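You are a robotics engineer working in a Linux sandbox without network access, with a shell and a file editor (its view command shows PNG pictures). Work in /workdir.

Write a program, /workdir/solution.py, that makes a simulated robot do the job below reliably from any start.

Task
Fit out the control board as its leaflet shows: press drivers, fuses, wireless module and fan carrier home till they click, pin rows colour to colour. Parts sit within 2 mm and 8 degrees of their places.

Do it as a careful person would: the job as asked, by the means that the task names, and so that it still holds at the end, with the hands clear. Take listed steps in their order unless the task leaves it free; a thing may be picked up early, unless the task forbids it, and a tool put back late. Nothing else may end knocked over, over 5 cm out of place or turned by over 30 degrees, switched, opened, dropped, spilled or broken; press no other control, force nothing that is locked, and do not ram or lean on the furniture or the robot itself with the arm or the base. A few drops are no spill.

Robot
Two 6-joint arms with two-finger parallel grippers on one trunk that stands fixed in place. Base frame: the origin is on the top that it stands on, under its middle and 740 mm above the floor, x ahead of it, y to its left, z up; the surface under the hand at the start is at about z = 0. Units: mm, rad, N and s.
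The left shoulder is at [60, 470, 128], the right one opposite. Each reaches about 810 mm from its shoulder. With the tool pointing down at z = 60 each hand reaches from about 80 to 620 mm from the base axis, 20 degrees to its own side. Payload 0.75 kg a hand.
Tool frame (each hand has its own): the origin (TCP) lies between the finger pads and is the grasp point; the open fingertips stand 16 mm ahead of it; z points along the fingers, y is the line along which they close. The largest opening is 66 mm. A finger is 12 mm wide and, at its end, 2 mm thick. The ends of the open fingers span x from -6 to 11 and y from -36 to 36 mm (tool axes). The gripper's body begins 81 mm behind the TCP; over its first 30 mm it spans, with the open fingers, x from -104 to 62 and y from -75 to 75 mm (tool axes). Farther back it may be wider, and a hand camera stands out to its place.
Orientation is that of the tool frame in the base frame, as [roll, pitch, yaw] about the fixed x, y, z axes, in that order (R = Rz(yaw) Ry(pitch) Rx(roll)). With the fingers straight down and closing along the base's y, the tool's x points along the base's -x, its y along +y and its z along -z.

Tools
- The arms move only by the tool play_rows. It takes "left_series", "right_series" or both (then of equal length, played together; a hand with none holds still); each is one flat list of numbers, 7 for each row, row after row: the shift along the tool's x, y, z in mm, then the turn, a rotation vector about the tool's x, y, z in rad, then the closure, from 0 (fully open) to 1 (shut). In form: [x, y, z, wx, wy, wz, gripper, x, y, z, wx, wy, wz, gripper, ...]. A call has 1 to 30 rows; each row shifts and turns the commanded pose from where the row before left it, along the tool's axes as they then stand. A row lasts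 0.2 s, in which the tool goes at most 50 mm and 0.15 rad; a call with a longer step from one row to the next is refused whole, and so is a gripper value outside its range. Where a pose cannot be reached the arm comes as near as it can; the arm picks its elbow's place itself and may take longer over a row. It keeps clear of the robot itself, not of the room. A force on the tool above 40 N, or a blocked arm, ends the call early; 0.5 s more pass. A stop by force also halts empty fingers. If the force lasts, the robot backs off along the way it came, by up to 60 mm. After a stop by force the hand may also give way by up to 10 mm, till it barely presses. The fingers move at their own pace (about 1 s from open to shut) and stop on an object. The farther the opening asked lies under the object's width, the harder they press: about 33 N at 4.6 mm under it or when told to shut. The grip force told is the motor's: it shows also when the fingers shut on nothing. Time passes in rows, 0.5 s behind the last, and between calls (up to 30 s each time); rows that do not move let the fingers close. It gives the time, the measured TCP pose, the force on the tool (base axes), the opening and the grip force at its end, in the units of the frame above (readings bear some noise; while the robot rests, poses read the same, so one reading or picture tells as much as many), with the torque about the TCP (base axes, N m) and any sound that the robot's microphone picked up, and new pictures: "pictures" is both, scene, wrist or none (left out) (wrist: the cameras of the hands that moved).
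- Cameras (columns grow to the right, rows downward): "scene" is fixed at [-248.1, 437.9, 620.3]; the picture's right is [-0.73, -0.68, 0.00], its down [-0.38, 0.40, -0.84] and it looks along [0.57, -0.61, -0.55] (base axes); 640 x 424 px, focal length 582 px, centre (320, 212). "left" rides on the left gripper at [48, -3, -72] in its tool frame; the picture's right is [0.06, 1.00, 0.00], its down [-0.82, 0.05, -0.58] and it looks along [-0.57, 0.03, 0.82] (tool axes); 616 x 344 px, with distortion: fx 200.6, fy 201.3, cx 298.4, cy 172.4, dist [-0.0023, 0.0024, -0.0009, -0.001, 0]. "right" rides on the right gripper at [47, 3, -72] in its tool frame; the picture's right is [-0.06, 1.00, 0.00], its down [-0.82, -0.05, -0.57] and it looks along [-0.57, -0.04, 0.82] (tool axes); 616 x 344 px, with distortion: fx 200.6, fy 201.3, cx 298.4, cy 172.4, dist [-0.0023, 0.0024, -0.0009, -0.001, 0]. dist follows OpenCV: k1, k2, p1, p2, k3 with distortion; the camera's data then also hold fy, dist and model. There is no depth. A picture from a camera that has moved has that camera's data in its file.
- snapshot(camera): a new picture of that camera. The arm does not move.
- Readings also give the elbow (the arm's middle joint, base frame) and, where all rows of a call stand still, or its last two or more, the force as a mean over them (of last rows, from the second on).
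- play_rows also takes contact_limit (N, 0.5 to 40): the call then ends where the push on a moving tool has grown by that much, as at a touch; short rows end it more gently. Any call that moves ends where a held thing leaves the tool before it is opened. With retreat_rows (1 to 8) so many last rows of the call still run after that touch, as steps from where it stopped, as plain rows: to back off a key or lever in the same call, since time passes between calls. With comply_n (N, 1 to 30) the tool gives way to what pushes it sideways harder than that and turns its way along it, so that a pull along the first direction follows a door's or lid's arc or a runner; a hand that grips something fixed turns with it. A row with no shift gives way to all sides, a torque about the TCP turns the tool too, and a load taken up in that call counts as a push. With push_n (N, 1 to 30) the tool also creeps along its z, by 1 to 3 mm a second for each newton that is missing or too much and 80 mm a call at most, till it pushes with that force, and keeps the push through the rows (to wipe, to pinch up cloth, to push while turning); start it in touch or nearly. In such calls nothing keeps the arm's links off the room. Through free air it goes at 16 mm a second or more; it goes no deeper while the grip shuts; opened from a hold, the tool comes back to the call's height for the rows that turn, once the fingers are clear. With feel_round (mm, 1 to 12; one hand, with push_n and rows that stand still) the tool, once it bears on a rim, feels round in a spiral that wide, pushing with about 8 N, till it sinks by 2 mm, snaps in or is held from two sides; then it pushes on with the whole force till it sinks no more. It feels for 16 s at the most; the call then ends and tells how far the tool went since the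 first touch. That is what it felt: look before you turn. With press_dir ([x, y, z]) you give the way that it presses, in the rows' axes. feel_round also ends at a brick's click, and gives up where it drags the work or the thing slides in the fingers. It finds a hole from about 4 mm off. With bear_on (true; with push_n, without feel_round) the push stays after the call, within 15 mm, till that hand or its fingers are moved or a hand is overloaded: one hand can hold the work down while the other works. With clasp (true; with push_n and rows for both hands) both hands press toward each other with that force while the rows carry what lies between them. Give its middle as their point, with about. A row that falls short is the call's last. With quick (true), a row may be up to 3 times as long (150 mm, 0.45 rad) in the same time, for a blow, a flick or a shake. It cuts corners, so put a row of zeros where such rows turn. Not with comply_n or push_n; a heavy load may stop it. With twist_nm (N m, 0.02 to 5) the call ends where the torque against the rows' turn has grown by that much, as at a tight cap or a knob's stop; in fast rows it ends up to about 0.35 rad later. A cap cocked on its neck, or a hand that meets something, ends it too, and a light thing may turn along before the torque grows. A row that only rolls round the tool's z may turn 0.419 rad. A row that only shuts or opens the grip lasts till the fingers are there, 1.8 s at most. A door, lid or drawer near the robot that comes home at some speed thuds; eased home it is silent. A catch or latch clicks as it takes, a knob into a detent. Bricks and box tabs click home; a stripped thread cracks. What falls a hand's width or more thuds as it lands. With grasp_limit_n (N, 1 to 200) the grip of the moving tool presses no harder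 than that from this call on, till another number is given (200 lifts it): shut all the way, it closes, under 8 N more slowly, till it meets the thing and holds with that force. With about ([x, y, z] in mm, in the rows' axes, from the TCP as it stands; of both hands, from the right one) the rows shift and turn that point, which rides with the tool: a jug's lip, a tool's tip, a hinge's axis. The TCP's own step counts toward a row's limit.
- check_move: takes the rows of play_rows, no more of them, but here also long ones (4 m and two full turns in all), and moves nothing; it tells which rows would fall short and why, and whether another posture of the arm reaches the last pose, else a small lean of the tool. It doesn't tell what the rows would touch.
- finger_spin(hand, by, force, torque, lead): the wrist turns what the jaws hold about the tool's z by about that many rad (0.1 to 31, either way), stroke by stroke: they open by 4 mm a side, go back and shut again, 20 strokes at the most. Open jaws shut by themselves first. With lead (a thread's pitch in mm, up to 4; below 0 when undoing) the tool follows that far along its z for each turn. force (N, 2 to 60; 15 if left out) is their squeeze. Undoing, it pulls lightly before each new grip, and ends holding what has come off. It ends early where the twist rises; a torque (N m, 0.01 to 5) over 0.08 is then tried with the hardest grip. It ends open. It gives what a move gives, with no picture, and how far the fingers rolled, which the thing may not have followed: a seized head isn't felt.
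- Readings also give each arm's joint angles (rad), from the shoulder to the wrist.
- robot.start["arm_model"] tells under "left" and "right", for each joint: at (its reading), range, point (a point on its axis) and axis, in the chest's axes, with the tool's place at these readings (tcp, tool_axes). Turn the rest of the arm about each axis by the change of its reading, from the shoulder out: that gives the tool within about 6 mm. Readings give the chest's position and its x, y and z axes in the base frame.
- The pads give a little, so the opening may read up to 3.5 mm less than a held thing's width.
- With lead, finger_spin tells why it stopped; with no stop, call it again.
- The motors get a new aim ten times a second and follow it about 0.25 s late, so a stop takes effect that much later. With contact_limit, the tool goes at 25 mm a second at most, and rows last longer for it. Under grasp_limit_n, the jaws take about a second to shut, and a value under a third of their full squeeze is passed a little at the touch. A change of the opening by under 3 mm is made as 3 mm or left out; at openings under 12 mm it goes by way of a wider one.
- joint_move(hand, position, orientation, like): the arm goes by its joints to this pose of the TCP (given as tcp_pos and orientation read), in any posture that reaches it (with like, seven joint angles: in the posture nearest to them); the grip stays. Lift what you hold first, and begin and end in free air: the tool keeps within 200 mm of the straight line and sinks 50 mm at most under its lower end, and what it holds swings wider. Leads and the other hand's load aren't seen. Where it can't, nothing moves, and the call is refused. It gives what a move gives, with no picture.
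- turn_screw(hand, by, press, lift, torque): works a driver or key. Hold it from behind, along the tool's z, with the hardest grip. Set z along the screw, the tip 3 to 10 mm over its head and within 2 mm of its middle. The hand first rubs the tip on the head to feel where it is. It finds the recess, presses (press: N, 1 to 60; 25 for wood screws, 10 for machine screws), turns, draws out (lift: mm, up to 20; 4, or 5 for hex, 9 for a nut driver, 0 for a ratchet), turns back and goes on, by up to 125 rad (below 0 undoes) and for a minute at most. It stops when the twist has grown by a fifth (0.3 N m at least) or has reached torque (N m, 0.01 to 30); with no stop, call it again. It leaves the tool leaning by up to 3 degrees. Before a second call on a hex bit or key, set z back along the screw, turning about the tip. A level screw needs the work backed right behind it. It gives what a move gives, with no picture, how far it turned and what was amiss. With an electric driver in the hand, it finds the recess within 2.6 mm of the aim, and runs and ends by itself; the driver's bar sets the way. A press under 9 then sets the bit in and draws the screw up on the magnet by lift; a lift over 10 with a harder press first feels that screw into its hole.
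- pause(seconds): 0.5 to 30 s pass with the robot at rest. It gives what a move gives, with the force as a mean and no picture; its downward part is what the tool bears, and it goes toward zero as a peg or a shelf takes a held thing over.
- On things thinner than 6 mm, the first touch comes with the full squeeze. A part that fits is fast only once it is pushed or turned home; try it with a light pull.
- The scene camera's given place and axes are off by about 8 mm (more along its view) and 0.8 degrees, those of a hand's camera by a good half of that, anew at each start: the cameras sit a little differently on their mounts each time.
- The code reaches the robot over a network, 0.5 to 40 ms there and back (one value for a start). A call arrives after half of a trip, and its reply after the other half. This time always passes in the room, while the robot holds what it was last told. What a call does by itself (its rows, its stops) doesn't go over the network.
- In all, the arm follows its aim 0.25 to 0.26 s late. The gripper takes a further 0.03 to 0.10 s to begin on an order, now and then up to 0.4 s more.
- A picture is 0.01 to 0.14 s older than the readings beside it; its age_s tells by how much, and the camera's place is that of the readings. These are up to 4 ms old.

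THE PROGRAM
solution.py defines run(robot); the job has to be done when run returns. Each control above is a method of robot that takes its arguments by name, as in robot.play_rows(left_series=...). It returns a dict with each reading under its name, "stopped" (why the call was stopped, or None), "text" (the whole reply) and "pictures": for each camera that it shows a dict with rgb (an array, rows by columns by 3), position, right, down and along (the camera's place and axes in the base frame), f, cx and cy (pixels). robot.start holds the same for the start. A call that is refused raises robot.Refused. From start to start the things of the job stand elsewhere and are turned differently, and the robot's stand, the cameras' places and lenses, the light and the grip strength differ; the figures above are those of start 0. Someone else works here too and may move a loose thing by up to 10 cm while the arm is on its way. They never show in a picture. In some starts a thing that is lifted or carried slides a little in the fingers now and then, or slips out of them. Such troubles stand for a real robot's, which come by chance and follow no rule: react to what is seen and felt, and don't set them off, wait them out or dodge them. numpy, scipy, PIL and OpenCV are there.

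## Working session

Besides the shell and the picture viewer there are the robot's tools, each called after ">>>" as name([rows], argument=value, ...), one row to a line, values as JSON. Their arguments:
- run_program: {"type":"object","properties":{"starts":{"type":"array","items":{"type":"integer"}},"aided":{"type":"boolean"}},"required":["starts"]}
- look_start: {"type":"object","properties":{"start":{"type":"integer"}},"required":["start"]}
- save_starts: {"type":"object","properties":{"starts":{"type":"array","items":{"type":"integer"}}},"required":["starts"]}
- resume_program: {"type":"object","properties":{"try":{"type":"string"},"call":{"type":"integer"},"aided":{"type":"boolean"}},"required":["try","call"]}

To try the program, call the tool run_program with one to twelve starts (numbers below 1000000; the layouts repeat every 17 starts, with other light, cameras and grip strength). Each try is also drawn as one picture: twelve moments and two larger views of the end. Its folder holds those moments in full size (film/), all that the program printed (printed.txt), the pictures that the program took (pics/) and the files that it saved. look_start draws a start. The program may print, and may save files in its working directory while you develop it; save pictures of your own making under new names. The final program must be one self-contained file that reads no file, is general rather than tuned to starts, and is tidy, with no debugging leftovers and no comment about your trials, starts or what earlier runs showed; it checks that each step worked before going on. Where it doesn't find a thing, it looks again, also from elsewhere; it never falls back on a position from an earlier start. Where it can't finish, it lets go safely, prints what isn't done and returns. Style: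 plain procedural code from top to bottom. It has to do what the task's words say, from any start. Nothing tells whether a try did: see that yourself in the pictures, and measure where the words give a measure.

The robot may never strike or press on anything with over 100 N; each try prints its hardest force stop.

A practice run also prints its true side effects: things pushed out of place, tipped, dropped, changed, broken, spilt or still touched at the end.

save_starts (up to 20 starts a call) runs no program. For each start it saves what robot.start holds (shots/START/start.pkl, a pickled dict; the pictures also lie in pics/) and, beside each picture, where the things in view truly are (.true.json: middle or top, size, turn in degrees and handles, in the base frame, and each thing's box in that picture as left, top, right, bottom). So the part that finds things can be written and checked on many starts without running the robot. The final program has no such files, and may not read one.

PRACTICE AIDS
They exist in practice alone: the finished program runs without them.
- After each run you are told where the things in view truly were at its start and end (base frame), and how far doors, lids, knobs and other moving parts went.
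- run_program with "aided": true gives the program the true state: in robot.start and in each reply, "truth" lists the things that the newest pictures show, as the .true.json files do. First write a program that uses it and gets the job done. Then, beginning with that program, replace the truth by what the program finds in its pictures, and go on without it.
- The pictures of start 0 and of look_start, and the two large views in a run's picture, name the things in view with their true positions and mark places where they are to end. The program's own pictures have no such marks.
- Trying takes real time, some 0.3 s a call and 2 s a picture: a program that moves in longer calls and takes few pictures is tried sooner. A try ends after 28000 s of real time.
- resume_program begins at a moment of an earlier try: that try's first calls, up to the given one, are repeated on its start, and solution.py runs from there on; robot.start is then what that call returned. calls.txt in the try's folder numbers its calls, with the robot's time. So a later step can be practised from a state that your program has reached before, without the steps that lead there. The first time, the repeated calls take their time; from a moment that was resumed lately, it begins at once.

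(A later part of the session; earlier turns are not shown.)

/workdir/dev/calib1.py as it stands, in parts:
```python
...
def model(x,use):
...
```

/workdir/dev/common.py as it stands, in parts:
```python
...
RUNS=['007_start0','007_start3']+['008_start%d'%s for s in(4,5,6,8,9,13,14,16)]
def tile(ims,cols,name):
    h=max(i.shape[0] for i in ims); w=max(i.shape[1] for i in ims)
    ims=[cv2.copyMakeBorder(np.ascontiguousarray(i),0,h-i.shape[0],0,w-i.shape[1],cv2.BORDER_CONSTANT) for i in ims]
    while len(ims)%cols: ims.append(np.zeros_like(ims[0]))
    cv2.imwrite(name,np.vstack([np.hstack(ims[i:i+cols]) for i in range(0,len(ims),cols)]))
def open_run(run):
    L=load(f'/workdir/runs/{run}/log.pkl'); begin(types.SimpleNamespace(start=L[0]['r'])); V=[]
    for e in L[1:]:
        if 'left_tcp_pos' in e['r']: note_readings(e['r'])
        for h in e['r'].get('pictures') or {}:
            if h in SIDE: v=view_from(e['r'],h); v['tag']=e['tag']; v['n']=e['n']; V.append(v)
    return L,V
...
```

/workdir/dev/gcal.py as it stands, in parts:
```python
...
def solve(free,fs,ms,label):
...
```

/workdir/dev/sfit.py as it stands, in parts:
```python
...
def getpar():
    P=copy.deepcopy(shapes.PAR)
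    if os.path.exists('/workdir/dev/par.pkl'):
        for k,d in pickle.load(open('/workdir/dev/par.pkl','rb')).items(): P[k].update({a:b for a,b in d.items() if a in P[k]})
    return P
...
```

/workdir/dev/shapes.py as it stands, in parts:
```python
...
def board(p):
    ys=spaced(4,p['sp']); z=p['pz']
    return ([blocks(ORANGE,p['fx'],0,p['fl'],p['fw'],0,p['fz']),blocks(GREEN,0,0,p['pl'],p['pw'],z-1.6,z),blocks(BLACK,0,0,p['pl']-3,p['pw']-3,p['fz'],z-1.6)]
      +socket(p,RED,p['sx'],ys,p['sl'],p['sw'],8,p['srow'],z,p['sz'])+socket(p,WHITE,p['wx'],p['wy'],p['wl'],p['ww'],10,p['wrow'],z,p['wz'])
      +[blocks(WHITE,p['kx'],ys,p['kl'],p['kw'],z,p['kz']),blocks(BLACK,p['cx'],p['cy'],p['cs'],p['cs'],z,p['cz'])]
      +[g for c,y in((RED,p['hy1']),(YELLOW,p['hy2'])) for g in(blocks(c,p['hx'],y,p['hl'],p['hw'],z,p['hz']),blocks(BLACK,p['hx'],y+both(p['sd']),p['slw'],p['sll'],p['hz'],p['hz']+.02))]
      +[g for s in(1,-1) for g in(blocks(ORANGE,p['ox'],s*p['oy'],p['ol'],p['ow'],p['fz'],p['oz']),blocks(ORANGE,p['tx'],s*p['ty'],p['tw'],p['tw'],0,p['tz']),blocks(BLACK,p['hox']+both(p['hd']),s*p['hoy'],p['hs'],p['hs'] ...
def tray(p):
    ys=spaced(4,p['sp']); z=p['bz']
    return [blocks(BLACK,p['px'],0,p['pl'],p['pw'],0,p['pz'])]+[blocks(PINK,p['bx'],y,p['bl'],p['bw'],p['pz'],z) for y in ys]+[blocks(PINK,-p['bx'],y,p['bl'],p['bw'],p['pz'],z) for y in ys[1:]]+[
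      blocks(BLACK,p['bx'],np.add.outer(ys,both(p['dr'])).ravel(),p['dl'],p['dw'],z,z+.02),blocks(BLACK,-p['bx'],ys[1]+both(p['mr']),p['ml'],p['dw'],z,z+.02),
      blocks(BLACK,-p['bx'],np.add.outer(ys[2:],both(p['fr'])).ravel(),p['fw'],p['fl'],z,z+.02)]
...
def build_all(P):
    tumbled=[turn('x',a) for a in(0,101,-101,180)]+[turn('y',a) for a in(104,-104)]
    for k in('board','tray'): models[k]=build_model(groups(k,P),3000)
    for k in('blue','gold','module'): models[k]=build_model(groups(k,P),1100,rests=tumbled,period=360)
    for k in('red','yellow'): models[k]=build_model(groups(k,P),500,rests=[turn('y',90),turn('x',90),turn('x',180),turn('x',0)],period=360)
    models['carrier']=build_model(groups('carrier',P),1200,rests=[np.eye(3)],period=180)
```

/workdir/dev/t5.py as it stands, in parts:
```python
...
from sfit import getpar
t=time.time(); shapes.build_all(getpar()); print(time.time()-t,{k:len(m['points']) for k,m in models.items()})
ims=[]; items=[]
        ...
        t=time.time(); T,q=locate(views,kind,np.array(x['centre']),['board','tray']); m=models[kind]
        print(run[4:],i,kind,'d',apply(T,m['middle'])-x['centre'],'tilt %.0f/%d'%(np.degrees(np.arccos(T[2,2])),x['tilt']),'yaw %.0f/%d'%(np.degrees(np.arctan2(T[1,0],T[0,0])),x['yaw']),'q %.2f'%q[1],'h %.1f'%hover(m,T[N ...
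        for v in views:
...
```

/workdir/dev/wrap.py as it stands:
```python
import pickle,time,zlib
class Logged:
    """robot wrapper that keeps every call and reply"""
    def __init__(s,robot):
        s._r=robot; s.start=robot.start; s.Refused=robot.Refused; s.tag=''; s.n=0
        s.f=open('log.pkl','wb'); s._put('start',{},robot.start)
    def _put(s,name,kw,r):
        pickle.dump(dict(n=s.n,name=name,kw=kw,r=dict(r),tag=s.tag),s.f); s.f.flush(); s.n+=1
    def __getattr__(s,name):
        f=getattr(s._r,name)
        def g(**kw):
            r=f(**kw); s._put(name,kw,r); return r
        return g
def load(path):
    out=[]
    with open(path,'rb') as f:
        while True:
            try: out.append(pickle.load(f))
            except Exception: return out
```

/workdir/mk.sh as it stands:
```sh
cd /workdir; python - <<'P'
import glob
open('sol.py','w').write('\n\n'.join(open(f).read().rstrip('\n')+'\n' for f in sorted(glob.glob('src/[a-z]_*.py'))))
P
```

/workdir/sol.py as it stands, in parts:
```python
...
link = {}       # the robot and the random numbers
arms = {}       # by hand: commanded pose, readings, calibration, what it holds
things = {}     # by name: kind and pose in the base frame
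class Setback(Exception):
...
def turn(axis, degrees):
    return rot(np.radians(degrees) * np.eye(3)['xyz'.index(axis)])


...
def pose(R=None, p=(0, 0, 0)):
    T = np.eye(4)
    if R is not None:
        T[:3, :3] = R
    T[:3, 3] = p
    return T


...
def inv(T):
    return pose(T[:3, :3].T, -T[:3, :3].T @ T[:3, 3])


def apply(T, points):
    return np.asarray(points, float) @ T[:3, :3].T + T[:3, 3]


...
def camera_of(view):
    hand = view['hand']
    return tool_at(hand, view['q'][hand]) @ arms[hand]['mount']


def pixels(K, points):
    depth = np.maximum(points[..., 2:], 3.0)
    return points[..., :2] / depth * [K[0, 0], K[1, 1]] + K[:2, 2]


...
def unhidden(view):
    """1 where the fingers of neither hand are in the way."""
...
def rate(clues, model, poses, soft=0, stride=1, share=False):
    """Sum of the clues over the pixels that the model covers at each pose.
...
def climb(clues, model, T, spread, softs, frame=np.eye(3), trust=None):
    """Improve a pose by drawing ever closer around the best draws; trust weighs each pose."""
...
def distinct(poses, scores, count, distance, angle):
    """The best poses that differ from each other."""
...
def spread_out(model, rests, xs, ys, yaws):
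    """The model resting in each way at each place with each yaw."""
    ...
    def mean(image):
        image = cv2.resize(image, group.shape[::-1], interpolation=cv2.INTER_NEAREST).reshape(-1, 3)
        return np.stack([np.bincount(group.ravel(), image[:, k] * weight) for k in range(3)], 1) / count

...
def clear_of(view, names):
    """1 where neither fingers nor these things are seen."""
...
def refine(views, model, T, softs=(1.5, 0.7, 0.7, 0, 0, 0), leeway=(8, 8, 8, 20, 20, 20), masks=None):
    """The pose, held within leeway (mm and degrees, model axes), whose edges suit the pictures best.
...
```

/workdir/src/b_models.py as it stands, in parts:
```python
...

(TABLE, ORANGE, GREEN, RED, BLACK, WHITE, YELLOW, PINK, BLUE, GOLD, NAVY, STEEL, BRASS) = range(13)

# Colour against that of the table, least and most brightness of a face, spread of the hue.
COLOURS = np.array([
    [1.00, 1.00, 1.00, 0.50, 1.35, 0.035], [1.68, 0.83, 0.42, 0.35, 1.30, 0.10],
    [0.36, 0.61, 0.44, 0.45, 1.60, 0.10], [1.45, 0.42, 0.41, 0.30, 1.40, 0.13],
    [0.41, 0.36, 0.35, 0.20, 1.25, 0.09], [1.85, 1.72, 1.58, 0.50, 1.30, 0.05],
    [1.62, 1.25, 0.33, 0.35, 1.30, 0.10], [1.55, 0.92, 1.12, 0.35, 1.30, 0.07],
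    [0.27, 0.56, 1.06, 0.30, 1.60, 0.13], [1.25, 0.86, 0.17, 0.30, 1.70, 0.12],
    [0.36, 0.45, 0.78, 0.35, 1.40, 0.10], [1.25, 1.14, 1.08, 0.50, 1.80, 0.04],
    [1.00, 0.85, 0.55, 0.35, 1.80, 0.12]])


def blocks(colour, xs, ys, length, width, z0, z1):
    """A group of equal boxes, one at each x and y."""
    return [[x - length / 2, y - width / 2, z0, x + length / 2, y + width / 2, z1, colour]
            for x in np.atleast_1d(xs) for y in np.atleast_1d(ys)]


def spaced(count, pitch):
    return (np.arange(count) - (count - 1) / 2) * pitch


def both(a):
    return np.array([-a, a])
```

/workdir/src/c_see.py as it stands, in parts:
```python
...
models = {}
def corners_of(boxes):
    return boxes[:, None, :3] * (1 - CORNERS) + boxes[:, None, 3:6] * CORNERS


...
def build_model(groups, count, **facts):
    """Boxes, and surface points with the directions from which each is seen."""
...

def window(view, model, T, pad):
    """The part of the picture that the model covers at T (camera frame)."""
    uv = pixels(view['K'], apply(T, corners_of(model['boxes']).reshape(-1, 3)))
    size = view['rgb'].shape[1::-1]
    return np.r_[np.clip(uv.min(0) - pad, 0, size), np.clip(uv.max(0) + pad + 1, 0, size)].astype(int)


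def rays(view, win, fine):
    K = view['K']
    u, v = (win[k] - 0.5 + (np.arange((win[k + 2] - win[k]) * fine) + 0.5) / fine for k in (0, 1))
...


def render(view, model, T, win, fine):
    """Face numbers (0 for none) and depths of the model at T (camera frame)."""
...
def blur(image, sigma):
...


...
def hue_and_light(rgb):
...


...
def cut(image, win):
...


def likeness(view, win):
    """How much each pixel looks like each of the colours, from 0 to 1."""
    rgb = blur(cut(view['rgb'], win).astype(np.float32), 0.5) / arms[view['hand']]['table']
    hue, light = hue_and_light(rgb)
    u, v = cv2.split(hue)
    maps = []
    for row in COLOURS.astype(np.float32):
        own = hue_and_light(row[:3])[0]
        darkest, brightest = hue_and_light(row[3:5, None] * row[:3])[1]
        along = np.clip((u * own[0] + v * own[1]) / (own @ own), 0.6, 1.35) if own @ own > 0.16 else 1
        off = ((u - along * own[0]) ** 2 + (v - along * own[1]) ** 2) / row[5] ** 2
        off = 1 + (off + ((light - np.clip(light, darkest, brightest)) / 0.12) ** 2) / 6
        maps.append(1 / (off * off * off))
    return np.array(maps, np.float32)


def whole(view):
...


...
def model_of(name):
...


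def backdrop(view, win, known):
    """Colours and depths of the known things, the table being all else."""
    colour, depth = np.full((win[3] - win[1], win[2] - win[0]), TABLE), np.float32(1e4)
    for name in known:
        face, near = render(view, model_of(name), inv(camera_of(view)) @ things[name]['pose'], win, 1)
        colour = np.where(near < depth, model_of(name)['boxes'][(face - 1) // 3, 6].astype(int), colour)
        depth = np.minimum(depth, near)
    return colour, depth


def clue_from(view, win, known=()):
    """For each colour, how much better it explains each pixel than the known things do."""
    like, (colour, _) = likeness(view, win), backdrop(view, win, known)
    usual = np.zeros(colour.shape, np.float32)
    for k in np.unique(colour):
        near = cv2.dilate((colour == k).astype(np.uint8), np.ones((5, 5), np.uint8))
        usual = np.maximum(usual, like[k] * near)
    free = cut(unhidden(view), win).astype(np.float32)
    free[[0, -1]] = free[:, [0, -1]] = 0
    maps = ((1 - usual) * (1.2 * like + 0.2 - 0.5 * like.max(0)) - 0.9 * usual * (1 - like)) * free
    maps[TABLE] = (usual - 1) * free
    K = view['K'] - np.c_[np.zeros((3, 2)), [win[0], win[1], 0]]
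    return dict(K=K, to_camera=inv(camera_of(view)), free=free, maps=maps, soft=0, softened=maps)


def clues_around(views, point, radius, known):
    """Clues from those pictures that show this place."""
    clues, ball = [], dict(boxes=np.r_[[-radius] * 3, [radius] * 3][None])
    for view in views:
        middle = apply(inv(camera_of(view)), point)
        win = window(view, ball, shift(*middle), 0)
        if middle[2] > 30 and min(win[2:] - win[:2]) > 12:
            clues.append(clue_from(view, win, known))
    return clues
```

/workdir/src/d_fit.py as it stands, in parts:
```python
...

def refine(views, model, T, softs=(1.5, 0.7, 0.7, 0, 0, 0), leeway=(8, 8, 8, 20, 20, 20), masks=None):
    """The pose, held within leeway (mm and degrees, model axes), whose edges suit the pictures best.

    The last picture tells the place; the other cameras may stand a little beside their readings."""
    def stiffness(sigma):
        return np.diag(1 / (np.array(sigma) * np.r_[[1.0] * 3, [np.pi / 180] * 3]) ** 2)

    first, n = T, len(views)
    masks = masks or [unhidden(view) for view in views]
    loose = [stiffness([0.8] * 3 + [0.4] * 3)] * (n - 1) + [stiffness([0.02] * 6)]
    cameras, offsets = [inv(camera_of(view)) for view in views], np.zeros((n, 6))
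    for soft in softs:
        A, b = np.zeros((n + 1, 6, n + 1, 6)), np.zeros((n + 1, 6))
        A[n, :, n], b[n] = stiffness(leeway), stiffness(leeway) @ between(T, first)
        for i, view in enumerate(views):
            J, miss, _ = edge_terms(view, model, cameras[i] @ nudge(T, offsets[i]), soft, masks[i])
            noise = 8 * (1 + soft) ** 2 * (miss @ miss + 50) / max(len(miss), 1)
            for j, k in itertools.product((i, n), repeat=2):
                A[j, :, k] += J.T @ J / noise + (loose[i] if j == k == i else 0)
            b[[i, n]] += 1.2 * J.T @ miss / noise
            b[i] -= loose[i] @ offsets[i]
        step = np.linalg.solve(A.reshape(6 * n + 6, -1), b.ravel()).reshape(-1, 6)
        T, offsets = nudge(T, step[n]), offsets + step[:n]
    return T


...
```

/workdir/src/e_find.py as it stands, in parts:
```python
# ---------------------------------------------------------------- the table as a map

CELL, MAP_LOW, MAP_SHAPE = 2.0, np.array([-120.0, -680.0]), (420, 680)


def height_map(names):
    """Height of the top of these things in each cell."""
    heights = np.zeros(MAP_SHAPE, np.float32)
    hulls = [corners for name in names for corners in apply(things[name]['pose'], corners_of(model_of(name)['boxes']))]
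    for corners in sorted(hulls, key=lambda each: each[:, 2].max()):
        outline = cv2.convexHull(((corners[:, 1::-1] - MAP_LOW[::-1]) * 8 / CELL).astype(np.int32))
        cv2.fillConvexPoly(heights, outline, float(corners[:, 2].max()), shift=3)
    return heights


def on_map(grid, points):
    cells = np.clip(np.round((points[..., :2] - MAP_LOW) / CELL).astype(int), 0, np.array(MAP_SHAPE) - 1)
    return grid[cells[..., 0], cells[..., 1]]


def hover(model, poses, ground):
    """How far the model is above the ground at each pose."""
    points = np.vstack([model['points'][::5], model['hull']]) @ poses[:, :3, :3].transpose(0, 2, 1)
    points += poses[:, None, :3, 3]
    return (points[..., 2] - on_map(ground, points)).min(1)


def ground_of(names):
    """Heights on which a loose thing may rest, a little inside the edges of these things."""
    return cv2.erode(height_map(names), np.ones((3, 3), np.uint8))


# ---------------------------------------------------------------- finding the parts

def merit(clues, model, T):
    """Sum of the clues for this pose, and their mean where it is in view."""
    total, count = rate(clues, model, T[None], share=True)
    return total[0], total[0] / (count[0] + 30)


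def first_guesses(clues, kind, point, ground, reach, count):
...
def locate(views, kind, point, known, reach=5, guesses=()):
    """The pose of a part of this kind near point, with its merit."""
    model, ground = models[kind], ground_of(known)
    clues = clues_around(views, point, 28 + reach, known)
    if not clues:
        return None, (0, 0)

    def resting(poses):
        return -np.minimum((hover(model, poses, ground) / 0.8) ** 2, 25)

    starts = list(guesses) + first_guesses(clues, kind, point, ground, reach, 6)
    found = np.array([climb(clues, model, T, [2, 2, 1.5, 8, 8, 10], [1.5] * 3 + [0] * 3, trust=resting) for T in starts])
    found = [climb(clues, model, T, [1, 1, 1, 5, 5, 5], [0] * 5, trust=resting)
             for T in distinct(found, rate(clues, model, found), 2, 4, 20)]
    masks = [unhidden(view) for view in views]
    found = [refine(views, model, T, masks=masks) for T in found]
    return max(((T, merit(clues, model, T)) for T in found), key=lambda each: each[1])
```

```bash
cd /workdir && cat >> src/b_models.py <<'E'


def header(colour, x, ys, length, width, pins, rows):
    """Sockets with a coloured and a black row of holes."""
    ys = np.atleast_1d(ys)
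    return [blocks(colour, x, ys + width / 4, length, width / 2, 11.9, SOCKET_TOP),
            blocks(BLACK, x, ys - width / 4, length, width / 2, 11.9, SOCKET_TOP),
            blocks(BLACK, x + spaced(pins, 2.54), ys + rows / 2, 2.0, 2.0, SOCKET_TOP, SOCKET_TOP + 0.02)]


def board_shape():
    groups = [blocks(ORANGE, -0.8, 0, 111.4, 188.4, 0, 3.7), blocks(GREEN, 0, 0, 100.4, 144.2, 10.3, 11.9),
              blocks(BLACK, 0, 0, 97.4, 141.2, 3.7, 10.3), blocks(WHITE, 42.6, spaced(4, 34), 6.3, 13.3, 11.9, 19.1),
              blocks(BLACK, -24.5, -15, 13.8, 13.8, 11.9, 13.8)]
    groups += header(RED, 17.6, spaced(4, 34), 24.6, 19.4, 8, 12.7) + header(WHITE, -26.3, -46.1, 29.7, 24.5, 10, 17.8)
    for colour, y in ((RED, 52.05), (YELLOW, 16.0)):
        groups += [blocks(colour, -27.3, y, 10.1, 23.1, 11.9, 20.55),
                   blocks(BLACK, -27.3, y + both(4.6), 1.8, 5.95, 20.55, 20.57)]
    for y in both(1):
        groups += [blocks(ORANGE, 17.6, 83.9 * y, 48.2, 16, 3.7, 16.5), blocks(ORANGE, 0, 104.5 * y, 23.8, 23.8, 0, 3.7),
                   blocks(BLACK, 17.55 + both(14), 84 * y, 5.75, 5.75, 16.5, 16.52)]
    return groups


def tray_shape():
    ys = spaced(4, 45)
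    return ([blocks(BLACK, 0.1, 0, 93.6, 171.4, 0, 5)] + [blocks(PINK, 26, y, 34, 30, 5, 14) for y in ys]
            + [blocks(PINK, -26, y, 34, 30, 5, 14) for y in ys[1:]]
            + [blocks(BLACK, 26, np.add.outer(ys, both(6.35)).ravel(), 20.9, 2.6, 14, 14.02),
               blocks(BLACK, -26, ys[1] + both(8.9), 25.9, 2.6, 14, 14.02),
               blocks(BLACK, -26, np.add.outer(ys[2:], both(4.6)).ravel(), 2.4, 6.6, 14, 14.02)])


def driver_shape(sink, plate):
    return [blocks(RED, 0, 6.35, 20.3, 2.5, 0, 2.35), blocks(BLACK, 0, -6.35, 20.3, 2.5, 0, 2.35),
            blocks(plate, 0, 0, 20.3, 15.3, 2.35, 3.95), blocks(BLACK, 0, 0, 9, 9, 3.95, 5.05),
            blocks(sink, 0, 0, 14.9, 11.2, 5.05, 16.9), blocks(sink, 0, spaced(4, 2.25), 14.94, 1.4, 6.9, 16.92),
            blocks(BRASS, spaced(8, 2.54), both(6.35), 1.1, 1.1, -6, 0)]


def module_shape():
    return [blocks(WHITE, 0, 8.9, 25.4, 2.3, 0, 2.8), blocks(BLACK, 0, -8.9, 25.4, 2.3, 0, 2.8),
            blocks(NAVY, 0, 0, 25.4, 20.2, 2.8, 4.4), blocks(WHITE, 0, 8.9, 25.4, 2.35, 4.4, 4.95),
            blocks(BLACK, 0, -8.9, 25.4, 2.35, 4.4, 4.95), blocks(STEEL, -3.2, 0, 16, 13.6, 4.4, 8.35),
            blocks(BRASS, 9.1, 0, 5.5, 14, 4.4, 4.45), blocks(BRASS, spaced(10, 2.54), both(8.9), 0.7, 0.7, -6, 0)]


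def fuse_shape(colour):
    return [blocks(colour, 0, 0, 4.85, 19, 0, 12.15), blocks(STEEL, 0, both(4.6), 1.1, 5.4, -6.3, 0)]


def carrier_shape():
    return [blocks(WHITE, 0, 0, 43.8, 180, 28, 32), blocks(WHITE, 0, both(84.1), 43, 11.8, 0, 28),
            blocks(BLACK, 0, 0, 39.8, 39.8, 32, 41.6), blocks(WHITE, both(14), both(84), 4.6, 4.6, -6, 0)]
E
python - <<'P'
s=open('/workdir/src/b_models.py').read()
s=s.replace('''

def blocks(''','''
# The leaflet's order: each part's kind and the place of its underside on the board.
SOCKET_TOP = 20.7
JOBS = {'driver X': ('blue', 17.6, 51, SOCKET_TOP), 'driver Y': ('blue', 17.6, 17, SOCKET_TOP),
        'driver Z': ('blue', 17.6, -17, SOCKET_TOP), 'driver E': ('gold', 17.6, -51, SOCKET_TOP),
        '10 A fuse': ('red', -27.3, 52.05, 20.55), '20 A fuse': ('yellow', -27.3, 16, 20.55),
        'wireless module': ('module', -26.3, -46.1, SOCKET_TOP), 'fan carrier': ('carrier', 17.55, 0, 16.5)}


def blocks(''',1)
open('/workdir/src/b_models.py','w').write(s)
s=open('/workdir/src/c_see.py').read()
s=s.replace('''def window(view''','''def build_models():
    """All kinds of things; rests are the ways in which a loose one may lie."""
    def tumbled(side, end):
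        return [turn('x', a) for a in (0, side, -side, 180)] + [turn('y', a) for a in both(end)]

    flat = [turn('y', 90), turn('x', 90), turn('x', 180), np.eye(3)]
    models.update(board=build_model(board_shape(), 3000), tray=build_model(tray_shape(), 3000),
                  blue=build_model(driver_shape(BLUE, WHITE), 1100, rests=tumbled(101, 102), period=360),
                  gold=build_model(driver_shape(GOLD, BLACK), 1100, rests=tumbled(101, 102), period=360),
                  module=build_model(module_shape(), 1100, rests=tumbled(88, 88), period=360),
                  red=build_model(fuse_shape(RED), 500, rests=flat, period=360),
                  yellow=build_model(fuse_shape(YELLOW), 500, rests=flat, period=360),
                  carrier=build_model(carrier_shape(), 1200, rests=[np.eye(3)], period=180))


def window(view''',1)
open('/workdir/src/c_see.py','w').write(s)
P
sh mk.sh; cd dev; python - <<'P'
from common import *
import shapes
from sfit import getpar
P=getpar(); build_models()
# colour statistics of parts from fitted items
items=pickle.load(open('items_all.pkl','rb')); 
rows={}
tabs={}
for run in RUNS:
    a,th,s=pickle.load(open(f'cal_{run}.pkl','rb')); tabs[run]={h:a[h]['table'] for h in a}; del s
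for I in items:
    if I['q']<dict(module=0.1).get(I['kind'],0.3): continue
    v=I['view']; m=models[I['kind']]; face,_=render(v,m,I['T'],whole(v),1)
    col=np.where(face>0,m['boxes'][(face-1)//3,6],0).astype(int); rgb=v['rgb']/tabs[I['run']][v['hand']]
    for c in np.unique(col):
        k=(cv2.erode((col==c).astype(np.uint8),np.ones((2,2) if c else (5,5),np.uint8))>0)&(I['mask']>0)
        if k.sum()>8: rows.setdefault((I['kind'],c),[]).append(rgb[k][::max(1,k.sum()//60)])
names='TABLE, ORANGE, GREEN, RED, BLACK, WHITE, YELLOW, PINK, BLUE, GOLD, NAVY, STEEL, BRASS'.split(', ')
for (k,c),r in sorted(rows.items(),key=lambda e:e[0][1]):
    r=np.vstack(r).astype(np.float32); h,l=hue_and_light(r); own=hue_and_light(COLOURS[c,:3].astype(np.float32))[0]
    print(k,names[c],len(r),np.median(r,0),'hue',np.median(h,0),'own',own,'mad',np.median(np.abs(h-np.median(h,0)),0)*1.5,'light',np.percentile(r.mean(1)/COLOURS[c,:3].mean(),[3,25,75,97]))
P
```

```text
blue TABLE 3233 [0.9  0.89 0.89] hue [ 0. -0.] own [0. 0.] mad [0.01 0.01] light [0.31 0.73 1.   1.15]
gold TABLE 976 [0.86 0.86 0.86] hue [-0.  0.] own [0. 0.] mad [0.01 0.01] light [0.46 0.76 0.96 1.07]
red TABLE 1037 [0.94 0.92 0.93] hue [ 0. -0.] own [0. 0.] mad [0.01 0.01] light [0.35 0.8  1.04 1.18]
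yellow TABLE 976 [0.92 0.9  0.9 ] hue [0. 0.] own [0. 0.] mad [0.01 0.01] light [0.38 0.75 1.02 1.16]
module TABLE 793 [0.82 0.81 0.81] hue [-0. -0.] own [0. 0.] mad [0.02 0.01] light [0.31 0.7  0.92 1.1 ]
blue RED 1405 [0.59 0.22 0.18] hue [ 0.96 -0.32] own [ 1.17 -0.56] mad [0.26 0.17] light [0.17 0.33 0.61 1.  ]
red RED 1085 [1.37 0.35 0.35] hue [ 1.21 -0.6 ] own [ 1.17 -0.56] mad [0.19 0.12] light [0.42 0.83 1.03 1.55]
gold RED 355 [0.57 0.2  0.16] hue [ 1.07 -0.42] own [ 1.17 -0.56] mad [0.19 0.16] light [0.15 0.29 0.54 1.8 ]
blue BLACK 3685 [0.39 0.36 0.32] hue [0.15 0.01] own [ 0.14 -0.04] mad [0.06 0.03] light [0.46 0.72 1.34 2.72]
gold BLACK 1220 [0.36 0.32 0.28] hue [0.17 0.  ] own [ 0.14 -0.04] mad [0.15 0.03] light [0.31 0.68 1.02 1.75]
module BLACK 930 [0.36 0.34 0.36] hue [ 0.07 -0.03] own [ 0.14 -0.04] mad [0.15 0.05] light [0.61 0.78 1.2  1.93]
blue WHITE 3136 [1.03 0.97 0.93] hue [ 0.12 -0.01] own [0.15 0.01] mad [0.07 0.02] light [0.21 0.36 0.77 0.97]
module WHITE 1014 [1.02 0.95 0.87] hue [0.16 0.  ] own [0.15 0.01] mad [0.04 0.01] light [0.3  0.46 0.64 0.78]
yellow YELLOW 1028 [1.45 1.12 0.27] hue [1.43 0.47] own [1.46 0.48] mad [0.39 0.18] light [0.36 0.76 0.97 1.25]
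blue BLUE 3421 [0.28 0.53 0.98] hue [-1.17  0.02] own [-1.22  0.02] mad [0.16 0.04] light [0.31 0.75 1.31 1.91]
gold GOLD 1076 [1.19 0.82 0.19] hue [1.68 0.49] own [1.74 0.52] mad [0.26 0.11] light [0.43 0.78 1.18 1.85]
module NAVY 610 [0.34 0.38 0.57] hue [-0.41 -0.12] own [-0.69 -0.15] mad [0.21 0.04] light [0.45 0.7  1.   1.6 ]
red STEEL 1387 [0.95 0.87 0.84] hue [ 0.09 -0.01] own [ 0.14 -0.02] mad [0.04 0.02] light [0.39 0.61 1.13 1.74]
yellow STEEL 1272 [0.93 0.89 0.84] hue [ 0.07 -0.  ] own [ 0.14 -0.02] mad [0.04 0.01] light [0.53 0.66 1.08 1.68]
module STEEL 838 [1.07 1.02 0.98] hue [ 0.07 -0.01] own [ 0.14 -0.02] mad [0.02 0.01] light [0.45 0.8  1.05 1.4 ]
blue BRASS 4236 [0.8  0.66 0.48] hue [0.46 0.06] own [0.55 0.12] mad [0.2  0.05] light [0.37 0.64 0.99 1.84]
gold BRASS 1135 [0.68 0.57 0.4 ] hue [0.5  0.06] own [0.55 0.12] mad [0.25 0.05] light [0.25 0.51 0.88 1.4 ]
module BRASS 886 [0.78 0.68 0.66] hue [ 0.16 -0.05] own [0.55 0.12] mad [0.06 0.02] light [0.57 0.77 1.   1.25]
```

```bash
cd /workdir && python - <<'P'
import re
s=open('src/b_models.py').read()
s=s.replace("(TABLE, ORANGE, GREEN, RED, BLACK, WHITE, YELLOW, PINK, BLUE, GOLD, NAVY, STEEL, BRASS) = range(13)",
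"(TABLE, ORANGE, GREEN, RED, BLACK, WHITE, YELLOW, PINK, BLUE, GOLD, NAVY, STEEL, BRASS, ANY) = range(14)")
a=s.index('COLOURS = '); b=s.index('# The leaflet')
s=s[:a]+'''COLOURS = np.array([
    [1.00, 1.00, 1.00, 0.45, 1.20, 0.035], [1.68, 0.83, 0.42, 0.35, 1.40, 0.10],
    [0.36, 0.61, 0.44, 0.45, 1.70, 0.10], [1.45, 0.42, 0.41, 0.22, 1.60, 0.14],
    [0.41, 0.37, 0.35, 0.20, 1.30, 0.09], [1.85, 1.72, 1.58, 0.33, 1.40, 0.05],
    [1.62, 1.25, 0.33, 0.35, 1.40, 0.10], [1.55, 0.92, 1.12, 0.35, 1.40, 0.07],
    [0.27, 0.56, 1.06, 0.30, 1.80, 0.13], [1.25, 0.86, 0.17, 0.30, 1.80, 0.12],
    [0.35, 0.41, 0.66, 0.35, 1.50, 0.10], [1.15, 1.09, 1.05, 0.45, 2.00, 0.05],
    [1.00, 0.84, 0.60, 0.30, 1.90, 0.12]])

'''+s[b:]
s=s.replace("blocks(BRASS, 9.1, 0, 5.5, 14, 4.4, 4.45)","blocks(STEEL, 9.1, 0, 5.5, 14, 4.4, 4.45)")
s+='''

def leaflet_shape():
    """A sheet that leans back on its stand, as a flight of steps."""
    return [[[0.5 * z, -210, z, 190, 210, z + 12, ANY] for z in range(0, 264, 12)]]
'''
open('src/b_models.py','w').write(s)

s=open('src/c_see.py').read()
s=s.replace("period=180))\n","period=180),\n                  leaflet=build_model(leaflet_shape(), 14000))\n")
s=s.replace('''def likeness(view, win):
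    """How much each pixel looks like each of the colours, from 0 to 1."""
    rgb = blur(cut(view['rgb'], win).astype(np.float32), 0.5) / arms[view['hand']]['table']
''','''def lighting(view):
    """How brightly the table is lit around each pixel."""
    if 'light' not in view:
        rgb = view['rgb'][2::4, 2::4] / arms[view['hand']]['table']
        hue, light = hue_and_light(rgb)
        table = (np.linalg.norm(hue, axis=2) < 0.05) & (np.abs(light + 0.05) < 0.55) & (unhidden(view)[2::4, 2::4] > 0)
        sums = np.dstack([table * rgb.mean(2), table]).astype(np.float32)
        sums = blur(sums, 5) + 0.1 * sums.mean((0, 1)) + 0.003
        view['light'] = sums[..., 0] / sums[..., 1]
    return cv2.resize(view['light'], view['rgb'].shape[1::-1])


def likeness(view, win):
    """How much each pixel looks like each of the colours, from 0 to 1."""
    rgb = blur(cut(view['rgb'], win).astype(np.float32), 0.5) / arms[view['hand']]['table']
    rgb /= cut(lighting(view), win)[..., None]
''')
s=s.replace('''    maps[TABLE] = (usual - 1) * free
''','''    maps[TABLE] = (usual - 1) * free
    maps = np.vstack([maps, [(1 - 4 * usual) * free]])
''')
open('src/c_see.py','w').write(s)

s=open('src/d_fit.py').read()
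s=s.replace("leeway=(8, 8, 8, 20, 20, 20), masks=None):","leeway=(8, 8, 8, 20, 20, 20), masks=None,\n           ground=None):")
s=s.replace('''    The last picture tells the place; the other cameras may stand a little beside their readings."""''','''    The last picture tells the place; the other cameras may stand a little beside their readings.
    With a ground, the model is drawn to rest on it."""''')
s=s.replace('''        step = np.linalg.solve(A.resh''','''        if ground is not None:
            points = np.vstack([model['points'], model['hull']])
            heights = apply(T, points)[:, 2] - on_map(ground, apply(T, points))
            slope = np.r_[T[2, :3], np.cross(points[heights < heights.min() + 1].mean(0), T[2, :3])]
            A[n, :, n] += np.outer(slope, slope) / 0.5 ** 2
            b[n] -= slope * np.clip(heights.min(), -3, 3) / 0.5 ** 2
        step = np.linalg.solve(A.resh''')
open('src/d_fit.py','w').write(s)
s=open('src/e_find.py').read()
s=s.replace("masks=masks) for T in found]","masks=masks, ground=ground) for T in found]")
s=s.replace("    return max(((T, merit(clues, model, T)) for T in found), key=lambda each: each[1])",
"""    merits = np.array([merit(clues, model, T) for T in found])
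    best = (merits[:, 0] + 0.01 * np.abs(merits[:, 0].max()) * resting(np.array(found))).argmax()
    return found[best], merits[best]""")
open('src/e_find.py','w').write(s)
s=open('dev/t5.py').read()
s=s.replace("shapes.build_all(getpar())","build_models()")
s=s.replace("        print(run[4:],i,kind","        if '-v' in os.environ.get('O','') or kind=='module' or q[1]<0.3 or abs(np.degrees(np.arccos(T[2,2]))-x['tilt'])>5: print(run[4:],i,kind")
open('dev/t5.py','w').write(s)
P
sh mk.sh; cd dev;  time python t5.py all 007_start0 007_start3 008_start4 008_start5 008_start6 008_start8 008_start9 008_start13 008_start14 008_start16 2>&1 | cut -c1-210
```

```text
5.865198373794556 {'board': 1425, 'tray': 2198, 'blue': 566, 'gold': 566, 'module': 730, 'red': 488, 'yellow': 488, 'carrier': 991, 'leaflet': 2373}
start0 6 module d [ 2.34 -1.41  1.13] tilt 3/0 yaw 2/-88 q 0.47 h 0.2 0.1s
start3 5 yellow d [-4.88 -2.7  -3.56] tilt 75/180 yaw 108/42 q 0.52 h 0.8 0.1s
start3 6 module d [-8.04  0.31 -0.16] tilt 16/18 yaw -145/126 q 0.39 h 0.7 0.2s
start4 6 module d [-4.5   0.72  1.54] tilt 3/0 yaw -60/-149 q 0.35 h 0.6 0.2s
start5 6 module d [-2.19  3.38  1.85] tilt 0/0 yaw 14/-77 q 0.46 h 1.6 0.2s
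start6 1 blue d [-2.32 -0.88  2.73] tilt 102/101 yaw 149/139 q -0.16 h -0.2 0.2s
start6 6 module d [-4.02  1.19  0.07] tilt 3/0 yaw -81/-171 q 0.39 h -0.8 0.2s
start8 4 red d [-8.33 -2.6  -0.62] tilt 84/90 yaw 136/-139 q 0.77 h -0.4 0.2s
start8 6 module d [-7.55 -2.29  0.25] tilt 3/0 yaw 78/-11 q 0.35 h -0.4 0.2s
start13 6 module d [-0.47  0.2   0.96] tilt 13/13 yaw -18/-108 q 0.47 h 0.4 0.2s
start14 3 gold d [-0.15 -1.31  1.55] tilt 13/13 yaw 50/-39 q 0.22 h -0.1 0.2s
start14 6 module d [-2.84 -0.43  0.75] tilt 3/0 yaw 140/51 q 0.17 h 0.1 0.2s
start16 5 yellow d [ 0.57  0.08 -0.29] tilt 85/90 yaw 153/-116 q 0.61 h 0.0 0.2s
start16 6 module d [-0.14  1.04  1.46] tilt 3/0 yaw 60/-30 q 0.38 h 0.8 0.2s
real	0m20.252s
user	0m20.286s
sys	0m0.352s
```

```bash
cd /workdir && python - <<'P'
s=open('src/c_see.py').read()
a=s.index('def clue_from'); b=s.index('def clues_around')
s=s[:a]+'''def usualness(like, colour):
    """How well the colours that are expected, give or take two pixels, explain each pixel."""
    usual = (colour == ANY).astype(np.float32)
    for k in np.setdiff1d(colour, [ANY]):
        usual = np.maximum(usual, like[k] * cv2.dilate((colour == k).astype(np.uint8), np.ones((5, 5), np.uint8)))
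    return usual


def clue_from(view, win, known=()):
    """For each colour, how much better it explains each pixel than the known things do."""
    like = likeness(view, win)
    usual = usualness(like, backdrop(view, win, known))
    free = cut(unhidden(view), win).astype(np.float32)
    free[[0, -1]] = free[:, [0, -1]] = 0
    maps = (1 - usual) * (1.2 * like + 0.2 - 0.5 * like.max(0)) - 0.9 * usual * (1 - like)
    maps = np.vstack([[usual - 1], maps[1:], [1 - 4 * usual]]) * free
    K = view['K'] - np.c_[np.zeros((3, 2)), [win[0], win[1], 0]]
    return dict(K=K, to_camera=inv(camera_of(view)), free=free, maps=maps, soft=0, softened=maps)


'''+s[b:]
s=s.replace('"""Colours and depths of the known things, the table being all else."""','"""Colours of the known things, the table being all else."""').replace("    return colour, depth\n","    return colour\n")
s=s.replace("leaflet=build_model(leaflet_shape(), 14000))","leaflet=build_model(leaflet_shape(), 14000),\n                  apron=build_model(carrier_shape() + [blocks(TABLE, 0, 0, 90, 220, -6.1, -6)], 1500))")
open('src/c_see.py','w').write(s)

open('src/e_find.py','w').write('''# ---------------------------------------------------------------- the table as a map

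CELL, MAP_LOW, MAP_SHAPE = 2.0, np.array([-120.0, -680.0]), (420, 680)
UNSEEN = 105.0      # height taken for what no picture shows to be lower


def height_map(names):
    """Height of the top of these things in each cell."""
    heights = np.zeros(MAP_SHAPE, np.float32)
    hulls = [corners for name in names for corners in apply(things[name]['pose'], corners_of(model_of(name)['boxes']))]
    for corners in sorted(hulls, key=lambda each: each[:, 2].max()):
        outline = cv2.convexHull(((corners[:, 1::-1] - MAP_LOW[::-1]) * 8 / CELL).astype(np.int32))
        cv2.fillConvexPoly(heights, outline, float(corners[:, 2].max()), shift=3)
    return heights


def on_map(grid, points):
    cells = np.clip(np.round((points[..., :2] - MAP_LOW) / CELL).astype(int), 0, np.array(MAP_SHAPE) - 1)
    return grid[cells[..., 0], cells[..., 1]]


def from_above(view, image, z):
    """An image of this view laid on the map at height z."""
    plane = np.array([[0, CELL, MAP_LOW[0]], [CELL, 0, MAP_LOW[1]], [0, 0, z], [0, 0, 1]])
    H = view['K'] @ inv(camera_of(view))[:3] @ plane
    depth = H[2, 0] * np.arange(MAP_SHAPE[1]) + H[2, 1] * np.arange(MAP_SHAPE[0])[:, None] + H[2, 2]
    laid = cv2.warpPerspective(image.astype(np.float32), H, MAP_SHAPE[::-1], flags=cv2.INTER_LINEAR | cv2.WARP_INVERSE_MAP)
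    return laid * (depth > 20)


def disc(radius):
    return cv2.getStructuringElement(cv2.MORPH_ELLIPSE, (2 * int(radius / CELL) + 1,) * 2)


def hover(model, poses, ground):
    """How far the model is above the ground at each pose."""
    points = np.vstack([model['points'][::5], model['hull']]) @ poses[:, :3, :3].transpose(0, 2, 1)
    points += poses[:, None, :3, 3]
    return (points[..., 2] - on_map(ground, points)).min(1)


def ground_map():
    """Heights on which a loose part may rest, a little inside the edges of board and tray."""
    return cv2.erode(height_map(['board', 'tray']), disc(2))


def map_clutter(views):
    """Heights of all that is neither table nor a known thing: no picture shows the table behind it."""
    levels = [60, 45, 30, 20, 12, 6]
    free = np.zeros((len(levels),) + MAP_SHAPE, bool)
    for view in views:
        known = clear_of(view, things) == 0
        plain = blur(np.maximum(likeness(view, whole(view))[TABLE], known), 1.0) * unhidden(view)
        free |= np.array([from_above(view, plain, z) > 0.6 for z in levels])
    heights = np.full(MAP_SHAPE, UNSEEN, np.float32)
    for z, seen in zip(levels, free):
        heights[seen] = z if z > levels[-1] else 0
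    link['clutter'] = cv2.morphologyEx(heights, cv2.MORPH_OPEN, disc(4))


# ---------------------------------------------------------------- finding the things

PARTS = ('blue', 'gold', 'red', 'yellow', 'module')


def merit(clues, model, T):
    """Sum of the clues for this pose, and their mean where it is in view."""
    total, count = rate(clues, model, T[None], share=True)
    return total[0], total[0] / (count[0] + 30)


def middle_of(name):
    return apply(things[name]['pose'], model_of(name)['middle'])


def rough_clues(views, known=()):
    return [clue_from(view, whole(view), known) for view in map(halved, views)]


def find_large(clues, kind, xs, ys, yaws, judge=None):
    """The best pose of a large thing that stands on the table."""
    model, judge = models[kind], models[judge or kind]
    poses = spread_out(model, [np.eye(3)], xs, ys, yaws)
    poses = distinct(poses, rate(clues, judge, poses, 3, 16), 5, 40, 45)
    poses = np.array([climb(clues, judge, T, [10, 10, 0.1, 0.1, 0.1, 8], [3, 3, 1.5, 1.5, 1.5]) for T in poses])
    return poses[rate(clues, judge, poses, 1.5).argmax()]


def find_leaflets(views):
    for name in ('leaflet', 'second leaflet'):
        clues = rough_clues(views, things)
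        T = find_large(clues, 'leaflet', np.arange(480, 800, 15), np.arange(-400, 600, 30), (-10, 0, 10))
        if merit(clues, models['leaflet'], T)[1] > 0.3:
            things[name] = dict(kind='leaflet', pose=T)


def nearest_views(views, point, count):
    """The pictures that show this place largest, clear of the fingers."""
    def size(view):
        p = apply(inv(camera_of(view)), point)
        uv = (pixels(view['K'], p) + 12 * np.array([[1, 1], [1, -1], [-1, 1], [-1, -1]])).astype(np.float32)
        return cv2.remap(unhidden(view), uv[None], None, cv2.INTER_NEAREST).mean() * (p[2] > 30) / (p @ p)

    sizes = np.array([size(view) for view in views])
    return [views[i] for i in np.argsort(sizes)[-count:] if sizes[i] > 0]


def find_carrier(views):
    clues = rough_clues(views, things)
    T = find_large(clues, 'carrier', np.arange(60, 560, 20), np.arange(-560, 360, 20), np.arange(0, 180, 15), 'apron')
    T, (_, quality) = follow_carrier(nearest_views(views, T[:3, 3], 3), T, list(things))
    if quality > 0.25:
        things['fan carrier'] = dict(kind='carrier', pose=T)


def follow_carrier(views, T, known):
    model, clues = models['carrier'], clues_around(views, T[:3, 3], 120, known)
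    T = refine(views, model, climb(clues, model, T, [5, 5, 5, 2, 2, 3], [3, 3, 1.5, 1.5, 1.5, 0]))
    return T, merit(clues, model, T)


def first_guesses(clues, kind, point, ground, reach):
    """The best few resting poses near point, and the best one's score."""
    model = models[kind]
    steps = spaced(2 * int(reach / 4) + 1, 4.0)
    poses = spread_out(model, model['rests'], point[0] + steps, point[1] + steps, np.arange(0, 360, 20))
    poses[:, 2, 3] -= np.minimum(hover(model, poses, ground), 0)
    scores = rate(clues, model, poses, 1.5, 4)
    return distinct(poses, scores, 6, 10, 35), scores.max()


def locate(views, clues, kind, guesses, ground):
    """The pose, from among these guesses, of a loose part, with its merit."""
    def resting(poses):
        return -np.minimum((hover(model, poses, ground) / 0.8) ** 2, 25)

    model = models[kind]
    found = np.array([climb(clues, model, T, [2, 2, 1.5, 8, 8, 10], [1.5] * 3 + [0] * 3, trust=resting) for T in guesses])
    found = [climb(clues, model, T, [1, 1, 1, 5, 5, 5], [0] * 5, trust=resting)
             for T in distinct(found, rate(clues, model, found), 3, 4, 20)]
    found = np.array([refine(views, model, T, ground=ground) for T in found])
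    merits = np.array([merit(clues, model, T) for T in found])
    best = (merits[:, 0] + 0.01 * np.abs(merits[:, 0].max()) * resting(found)).argmax()
    return found[best], merits[best]


def odd_spots(views, known, count):
    """Places where something of a part's size stands out from the table and the known things."""
    odd, weights = np.zeros(MAP_SHAPE, np.float32), np.full(MAP_SHAPE, 1e-3, np.float32)
    for view in views:
        weight = unhidden(view) * (250 / np.linalg.norm(rays(view, whole(view), 1), axis=2) / camera_of(view)[2, 3]) ** 2
        strange = 1 - usualness(likeness(view, whole(view)), backdrop(view, whole(view), known))
        odd += from_above(view, strange * weight, 9)
        weights += from_above(view, weight, 9)
    odd /= weights
    odd = (blur(odd, 2.5) - 1.6 * blur(odd, 9)) * (weights > 0.1) * (height_map(known) < 60)
    cells = np.argwhere((odd == cv2.dilate(odd, disc(12))) & (odd > 0.03))
    cells = cells[np.argsort(-odd[tuple(cells.T)])[:count]]
    return np.c_[cells * CELL + MAP_LOW, np.full(len(cells), 9.0)]


def find_parts(views, wanted):
    """Give each of these names a part of its kind that the pictures show."""
    known, ground, found = list(things), ground_map(), []
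    for point in odd_spots(views, known, len(wanted) + 8):
        near = nearest_views(views, point, 3)
        clues = clues_around(near, point, 34, known)
        starts = {kind: first_guesses(clues, kind, point, ground, 5) for kind in PARTS}
        for kind in sorted(PARTS, key=lambda each: -starts[each][1])[:2]:
            if starts[kind][1] > 0:
                found.append((kind, *locate(near, clues, kind, starts[kind][0], ground)))
    taken = []
    for kind, T, (total, quality) in sorted(found, key=lambda each: -each[2][0] * abs(each[2][1])):
        middle = apply(T, models[kind]['middle'])
        names = [name for name in wanted if name not in things and JOBS[name][0] == kind]
        if quality > 0.08 and all(np.linalg.norm(middle - other) > 12 for other in taken):
            taken.append(middle)
            things.update({name: dict(kind=kind, pose=T, quality=quality) for name in names[:1]})
''')
P
sh mk.sh; cd dev; cat > t9.py <<'E'
from common import *
build_models(); ims=[]
for run in sys.argv[1:] or RUNS:
    L,V=open_run(run); a,th,s=pickle.load(open(f'/workdir/dev/cal_{run}.pkl','rb')); arms.update(a); things.update(th); del s
    truth=L[0]['r']['truth']; del L; V=[v for v in V if v['tag']=='survey']; t=time.time()
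    find_leaflets(V); t1=time.time(); find_carrier(V); t2=time.time(); spots=odd_spots(V,list(things),15); find_parts(V,list(JOBS)[:7]); t3=time.time(); map_clutter(V); t4=time.time()
    print(run,'%.1f %.1f %.1f %.1f'%(t1-t,t2-t1,t3-t2,t4-t3),'missing',[n for n in JOBS if n not in things])
    o=[]
    for n in things:
        if n in('board','tray'): continue
        x=min(truth,key=lambda x:np.linalg.norm(middle_of(n)-x['centre'])); T=things[n]['pose']
        o.append('%s:%s %.0f t%.0f/%d q%.2f'%(things[n]['kind'],x['name'][:3],np.linalg.norm(middle_of(n)-x['centre']),np.degrees(np.arccos(T[2,2])),x['tilt'],things[n].get('quality',0)))
    print('   ',' | '.join(o))
    H=height_map(things); im=np.dstack([np.clip(H*5,0,255),np.clip(H,0,255),np.clip(link['clutter']*2.4,0,255)]).astype(np.uint8)
    for p in spots: cv2.circle(im,tuple(((p[:2]-MAP_LOW)/CELL).astype(int)[::-1].tolist()),8,(0,255,0),1)
    ims.append(im[::-1,::-1][:,60:])
tile(ims[:9],3,'/workdir/v/a.png')
import resource; print('mem',resource.getrusage(0).ru_maxrss/1e3)
E
python t9.py
```

```text
007_start0 2.0 1.3 5.8 0.3 missing []
    leaflet:boa 4 t0/0 q0.00 | leaflet:ext 5 t0/0 q0.00 | carrier:fan 2 t1/0 q0.00 | yellow:yel 2 t91/90 q0.62 | gold:gol 2 t102/101 q0.46 | blue:blu 2 t101/101 q0.49 | blue:blu 3 t100/101 q0.44 | red:red 3 t89/90 q0.66 | module:wir 4 t2/0 q0.39 | blue:blu 2 t176/180 q0.42
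007_start3 2.0 1.4 6.3 0.3 missing []
    leaflet:boa 6 t0/0 q0.00 | leaflet:ext 5 t0/0 q0.00 | carrier:fan 8 t1/0 q0.00 | red:red 7 t91/90 q0.69 | gold:gol 8 t100/101 q0.52 | blue:blu 8 t105/101 q0.51 | blue:blu 8 t106/101 q0.55 | blue:blu 8 t103/101 q0.46 | module:wir 9 t16/18 q0.27 | yellow:yel 8 t157/180 q0.12
008_start4 2.0 1.1 6.9 0.3 missing []
    leaflet:boa 2 t0/0 q0.00 | leaflet:ext 302 t0/0 q0.00 | carrier:blu 276 t16/102 q0.00 | red:red 3 t80/98 q0.64 | gold:gol 4 t104/101 q0.48 | yellow:yel 4 t86/90 q0.56 | blue:blu 4 t103/101 q0.37 | module:wir 5 t1/0 q0.28 | blue:blu 4 t105/101 q0.33 | blue:blu 2 t89/102 q0.32
008_start5 2.1 1.4 6.9 0.3 missing []
    leaflet:boa 9 t0/0 q0.00 | leaflet:wir 357 t0/0 q0.00 | carrier:fan 5 t1/0 q0.00 | red:red 4 t88/90 q0.72 | blue:blu 4 t98/101 q0.53 | blue:blu 3 t98/101 q0.55 | gold:gol 5 t102/101 q0.50 | yellow:yel 1 t90/90 q0.41 | module:spa 337 t61/0 q0.47 | blue:blu 3 t102/101 q0.28
008_start6 2.0 1.5 6.7 0.4 missing []
    leaflet:boa 3 t0/0 q0.00 | leaflet:ext 302 t0/0 q0.00 | carrier:fan 3 t1/0 q0.00 | gold:gol 5 t100/101 q0.51 | blue:blu 5 t101/101 q0.55 | yellow:yel 6 t85/90 q0.60 | red:red 6 t96/97 q0.64 | blue:blu 5 t99/101 q0.50 | module:wir 4 t2/0 q0.37 | blue:blu 6 t103/101 q0.42
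008_start8 2.1 1.3 6.5 0.3 missing []
    leaflet:boa 9 t0/0 q0.00 | leaflet:ext 307 t0/0 q0.00 | carrier:fan 12 t0/0 q0.00 | red:red 9 t88/90 q0.69 | yellow:yel 10 t90/90 q0.59 | gold:gol 8 t103/101 q0.50 | blue:blu 8 t100/101 q0.53 | blue:blu 7 t102/101 q0.47 | module:str 275 t67/0 q0.56 | blue:blu 8 t109/107 q0.28
008_start9 2.0 1.1 7.1 0.3 missing []
    leaflet:boa 10 t0/0 q0.00 | leaflet:ext 314 t0/0 q0.00 | carrier:fan 209 t13/0 q0.00 | blue:blu 5 t103/101 q0.46 | blue:blu 5 t101/101 q0.42 | blue:blu 6 t103/101 q0.44 | module:cov 223 t59/0 q0.49 | gold:gol 5 t118/118 q0.33 | red:red 6 t92/90 q0.33 | yellow:yel 5 t87/90 q0.24
008_start13 2.1 1.3 6.4 0.4 missing []
    leaflet:boa 5 t0/0 q0.00 | leaflet:ext 301 t0/0 q0.00 | carrier:fan 2 t0/0 q0.00 | red:red 2 t89/90 q0.70 | blue:blu 5 t102/101 q0.46 | blue:blu 3 t102/101 q0.43 | module:wir 1 t14/13 q0.29 | gold:gol 2 t101/101 q0.34 | blue:blu 2 t103/101 q0.36 | yellow:yel 2 t89/90 q0.24
008_start14 2.0 1.1 6.8 0.4 missing []
    leaflet:boa 4 t0/0 q0.00 | leaflet:ext 7 t0/0 q0.00 | carrier:fan 7 t2/0 q0.00 | blue:blu 7 t95/101 q0.54 | blue:blu 4 t101/101 q0.49 | yellow:yel 4 t93/90 q0.56 | blue:blu 5 t101/101 q0.41 | red:red 4 t90/90 q0.61 | module:spa 392 t17/0 q0.40 | gold:spa 384 t115/0 q0.40
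008_start16 2.3 1.1 7.3 0.4 missing []
    leaflet:boa 5 t0/0 q0.00 | leaflet:ext 4 t0/0 q0.00 | carrier:fan 333 t10/0 q0.00 | gold:gol 2 t103/101 q0.56 | blue:blu 5 t111/101 q0.54 | red:red 1 t87/90 q0.64 | blue:blu 1 t101/101 q0.44 | yellow:yel 0 t93/90 q0.53 | blue:blu 1 t102/101 q0.42 | module:wir 3 t3/0 q0.28
mem 266.56
```

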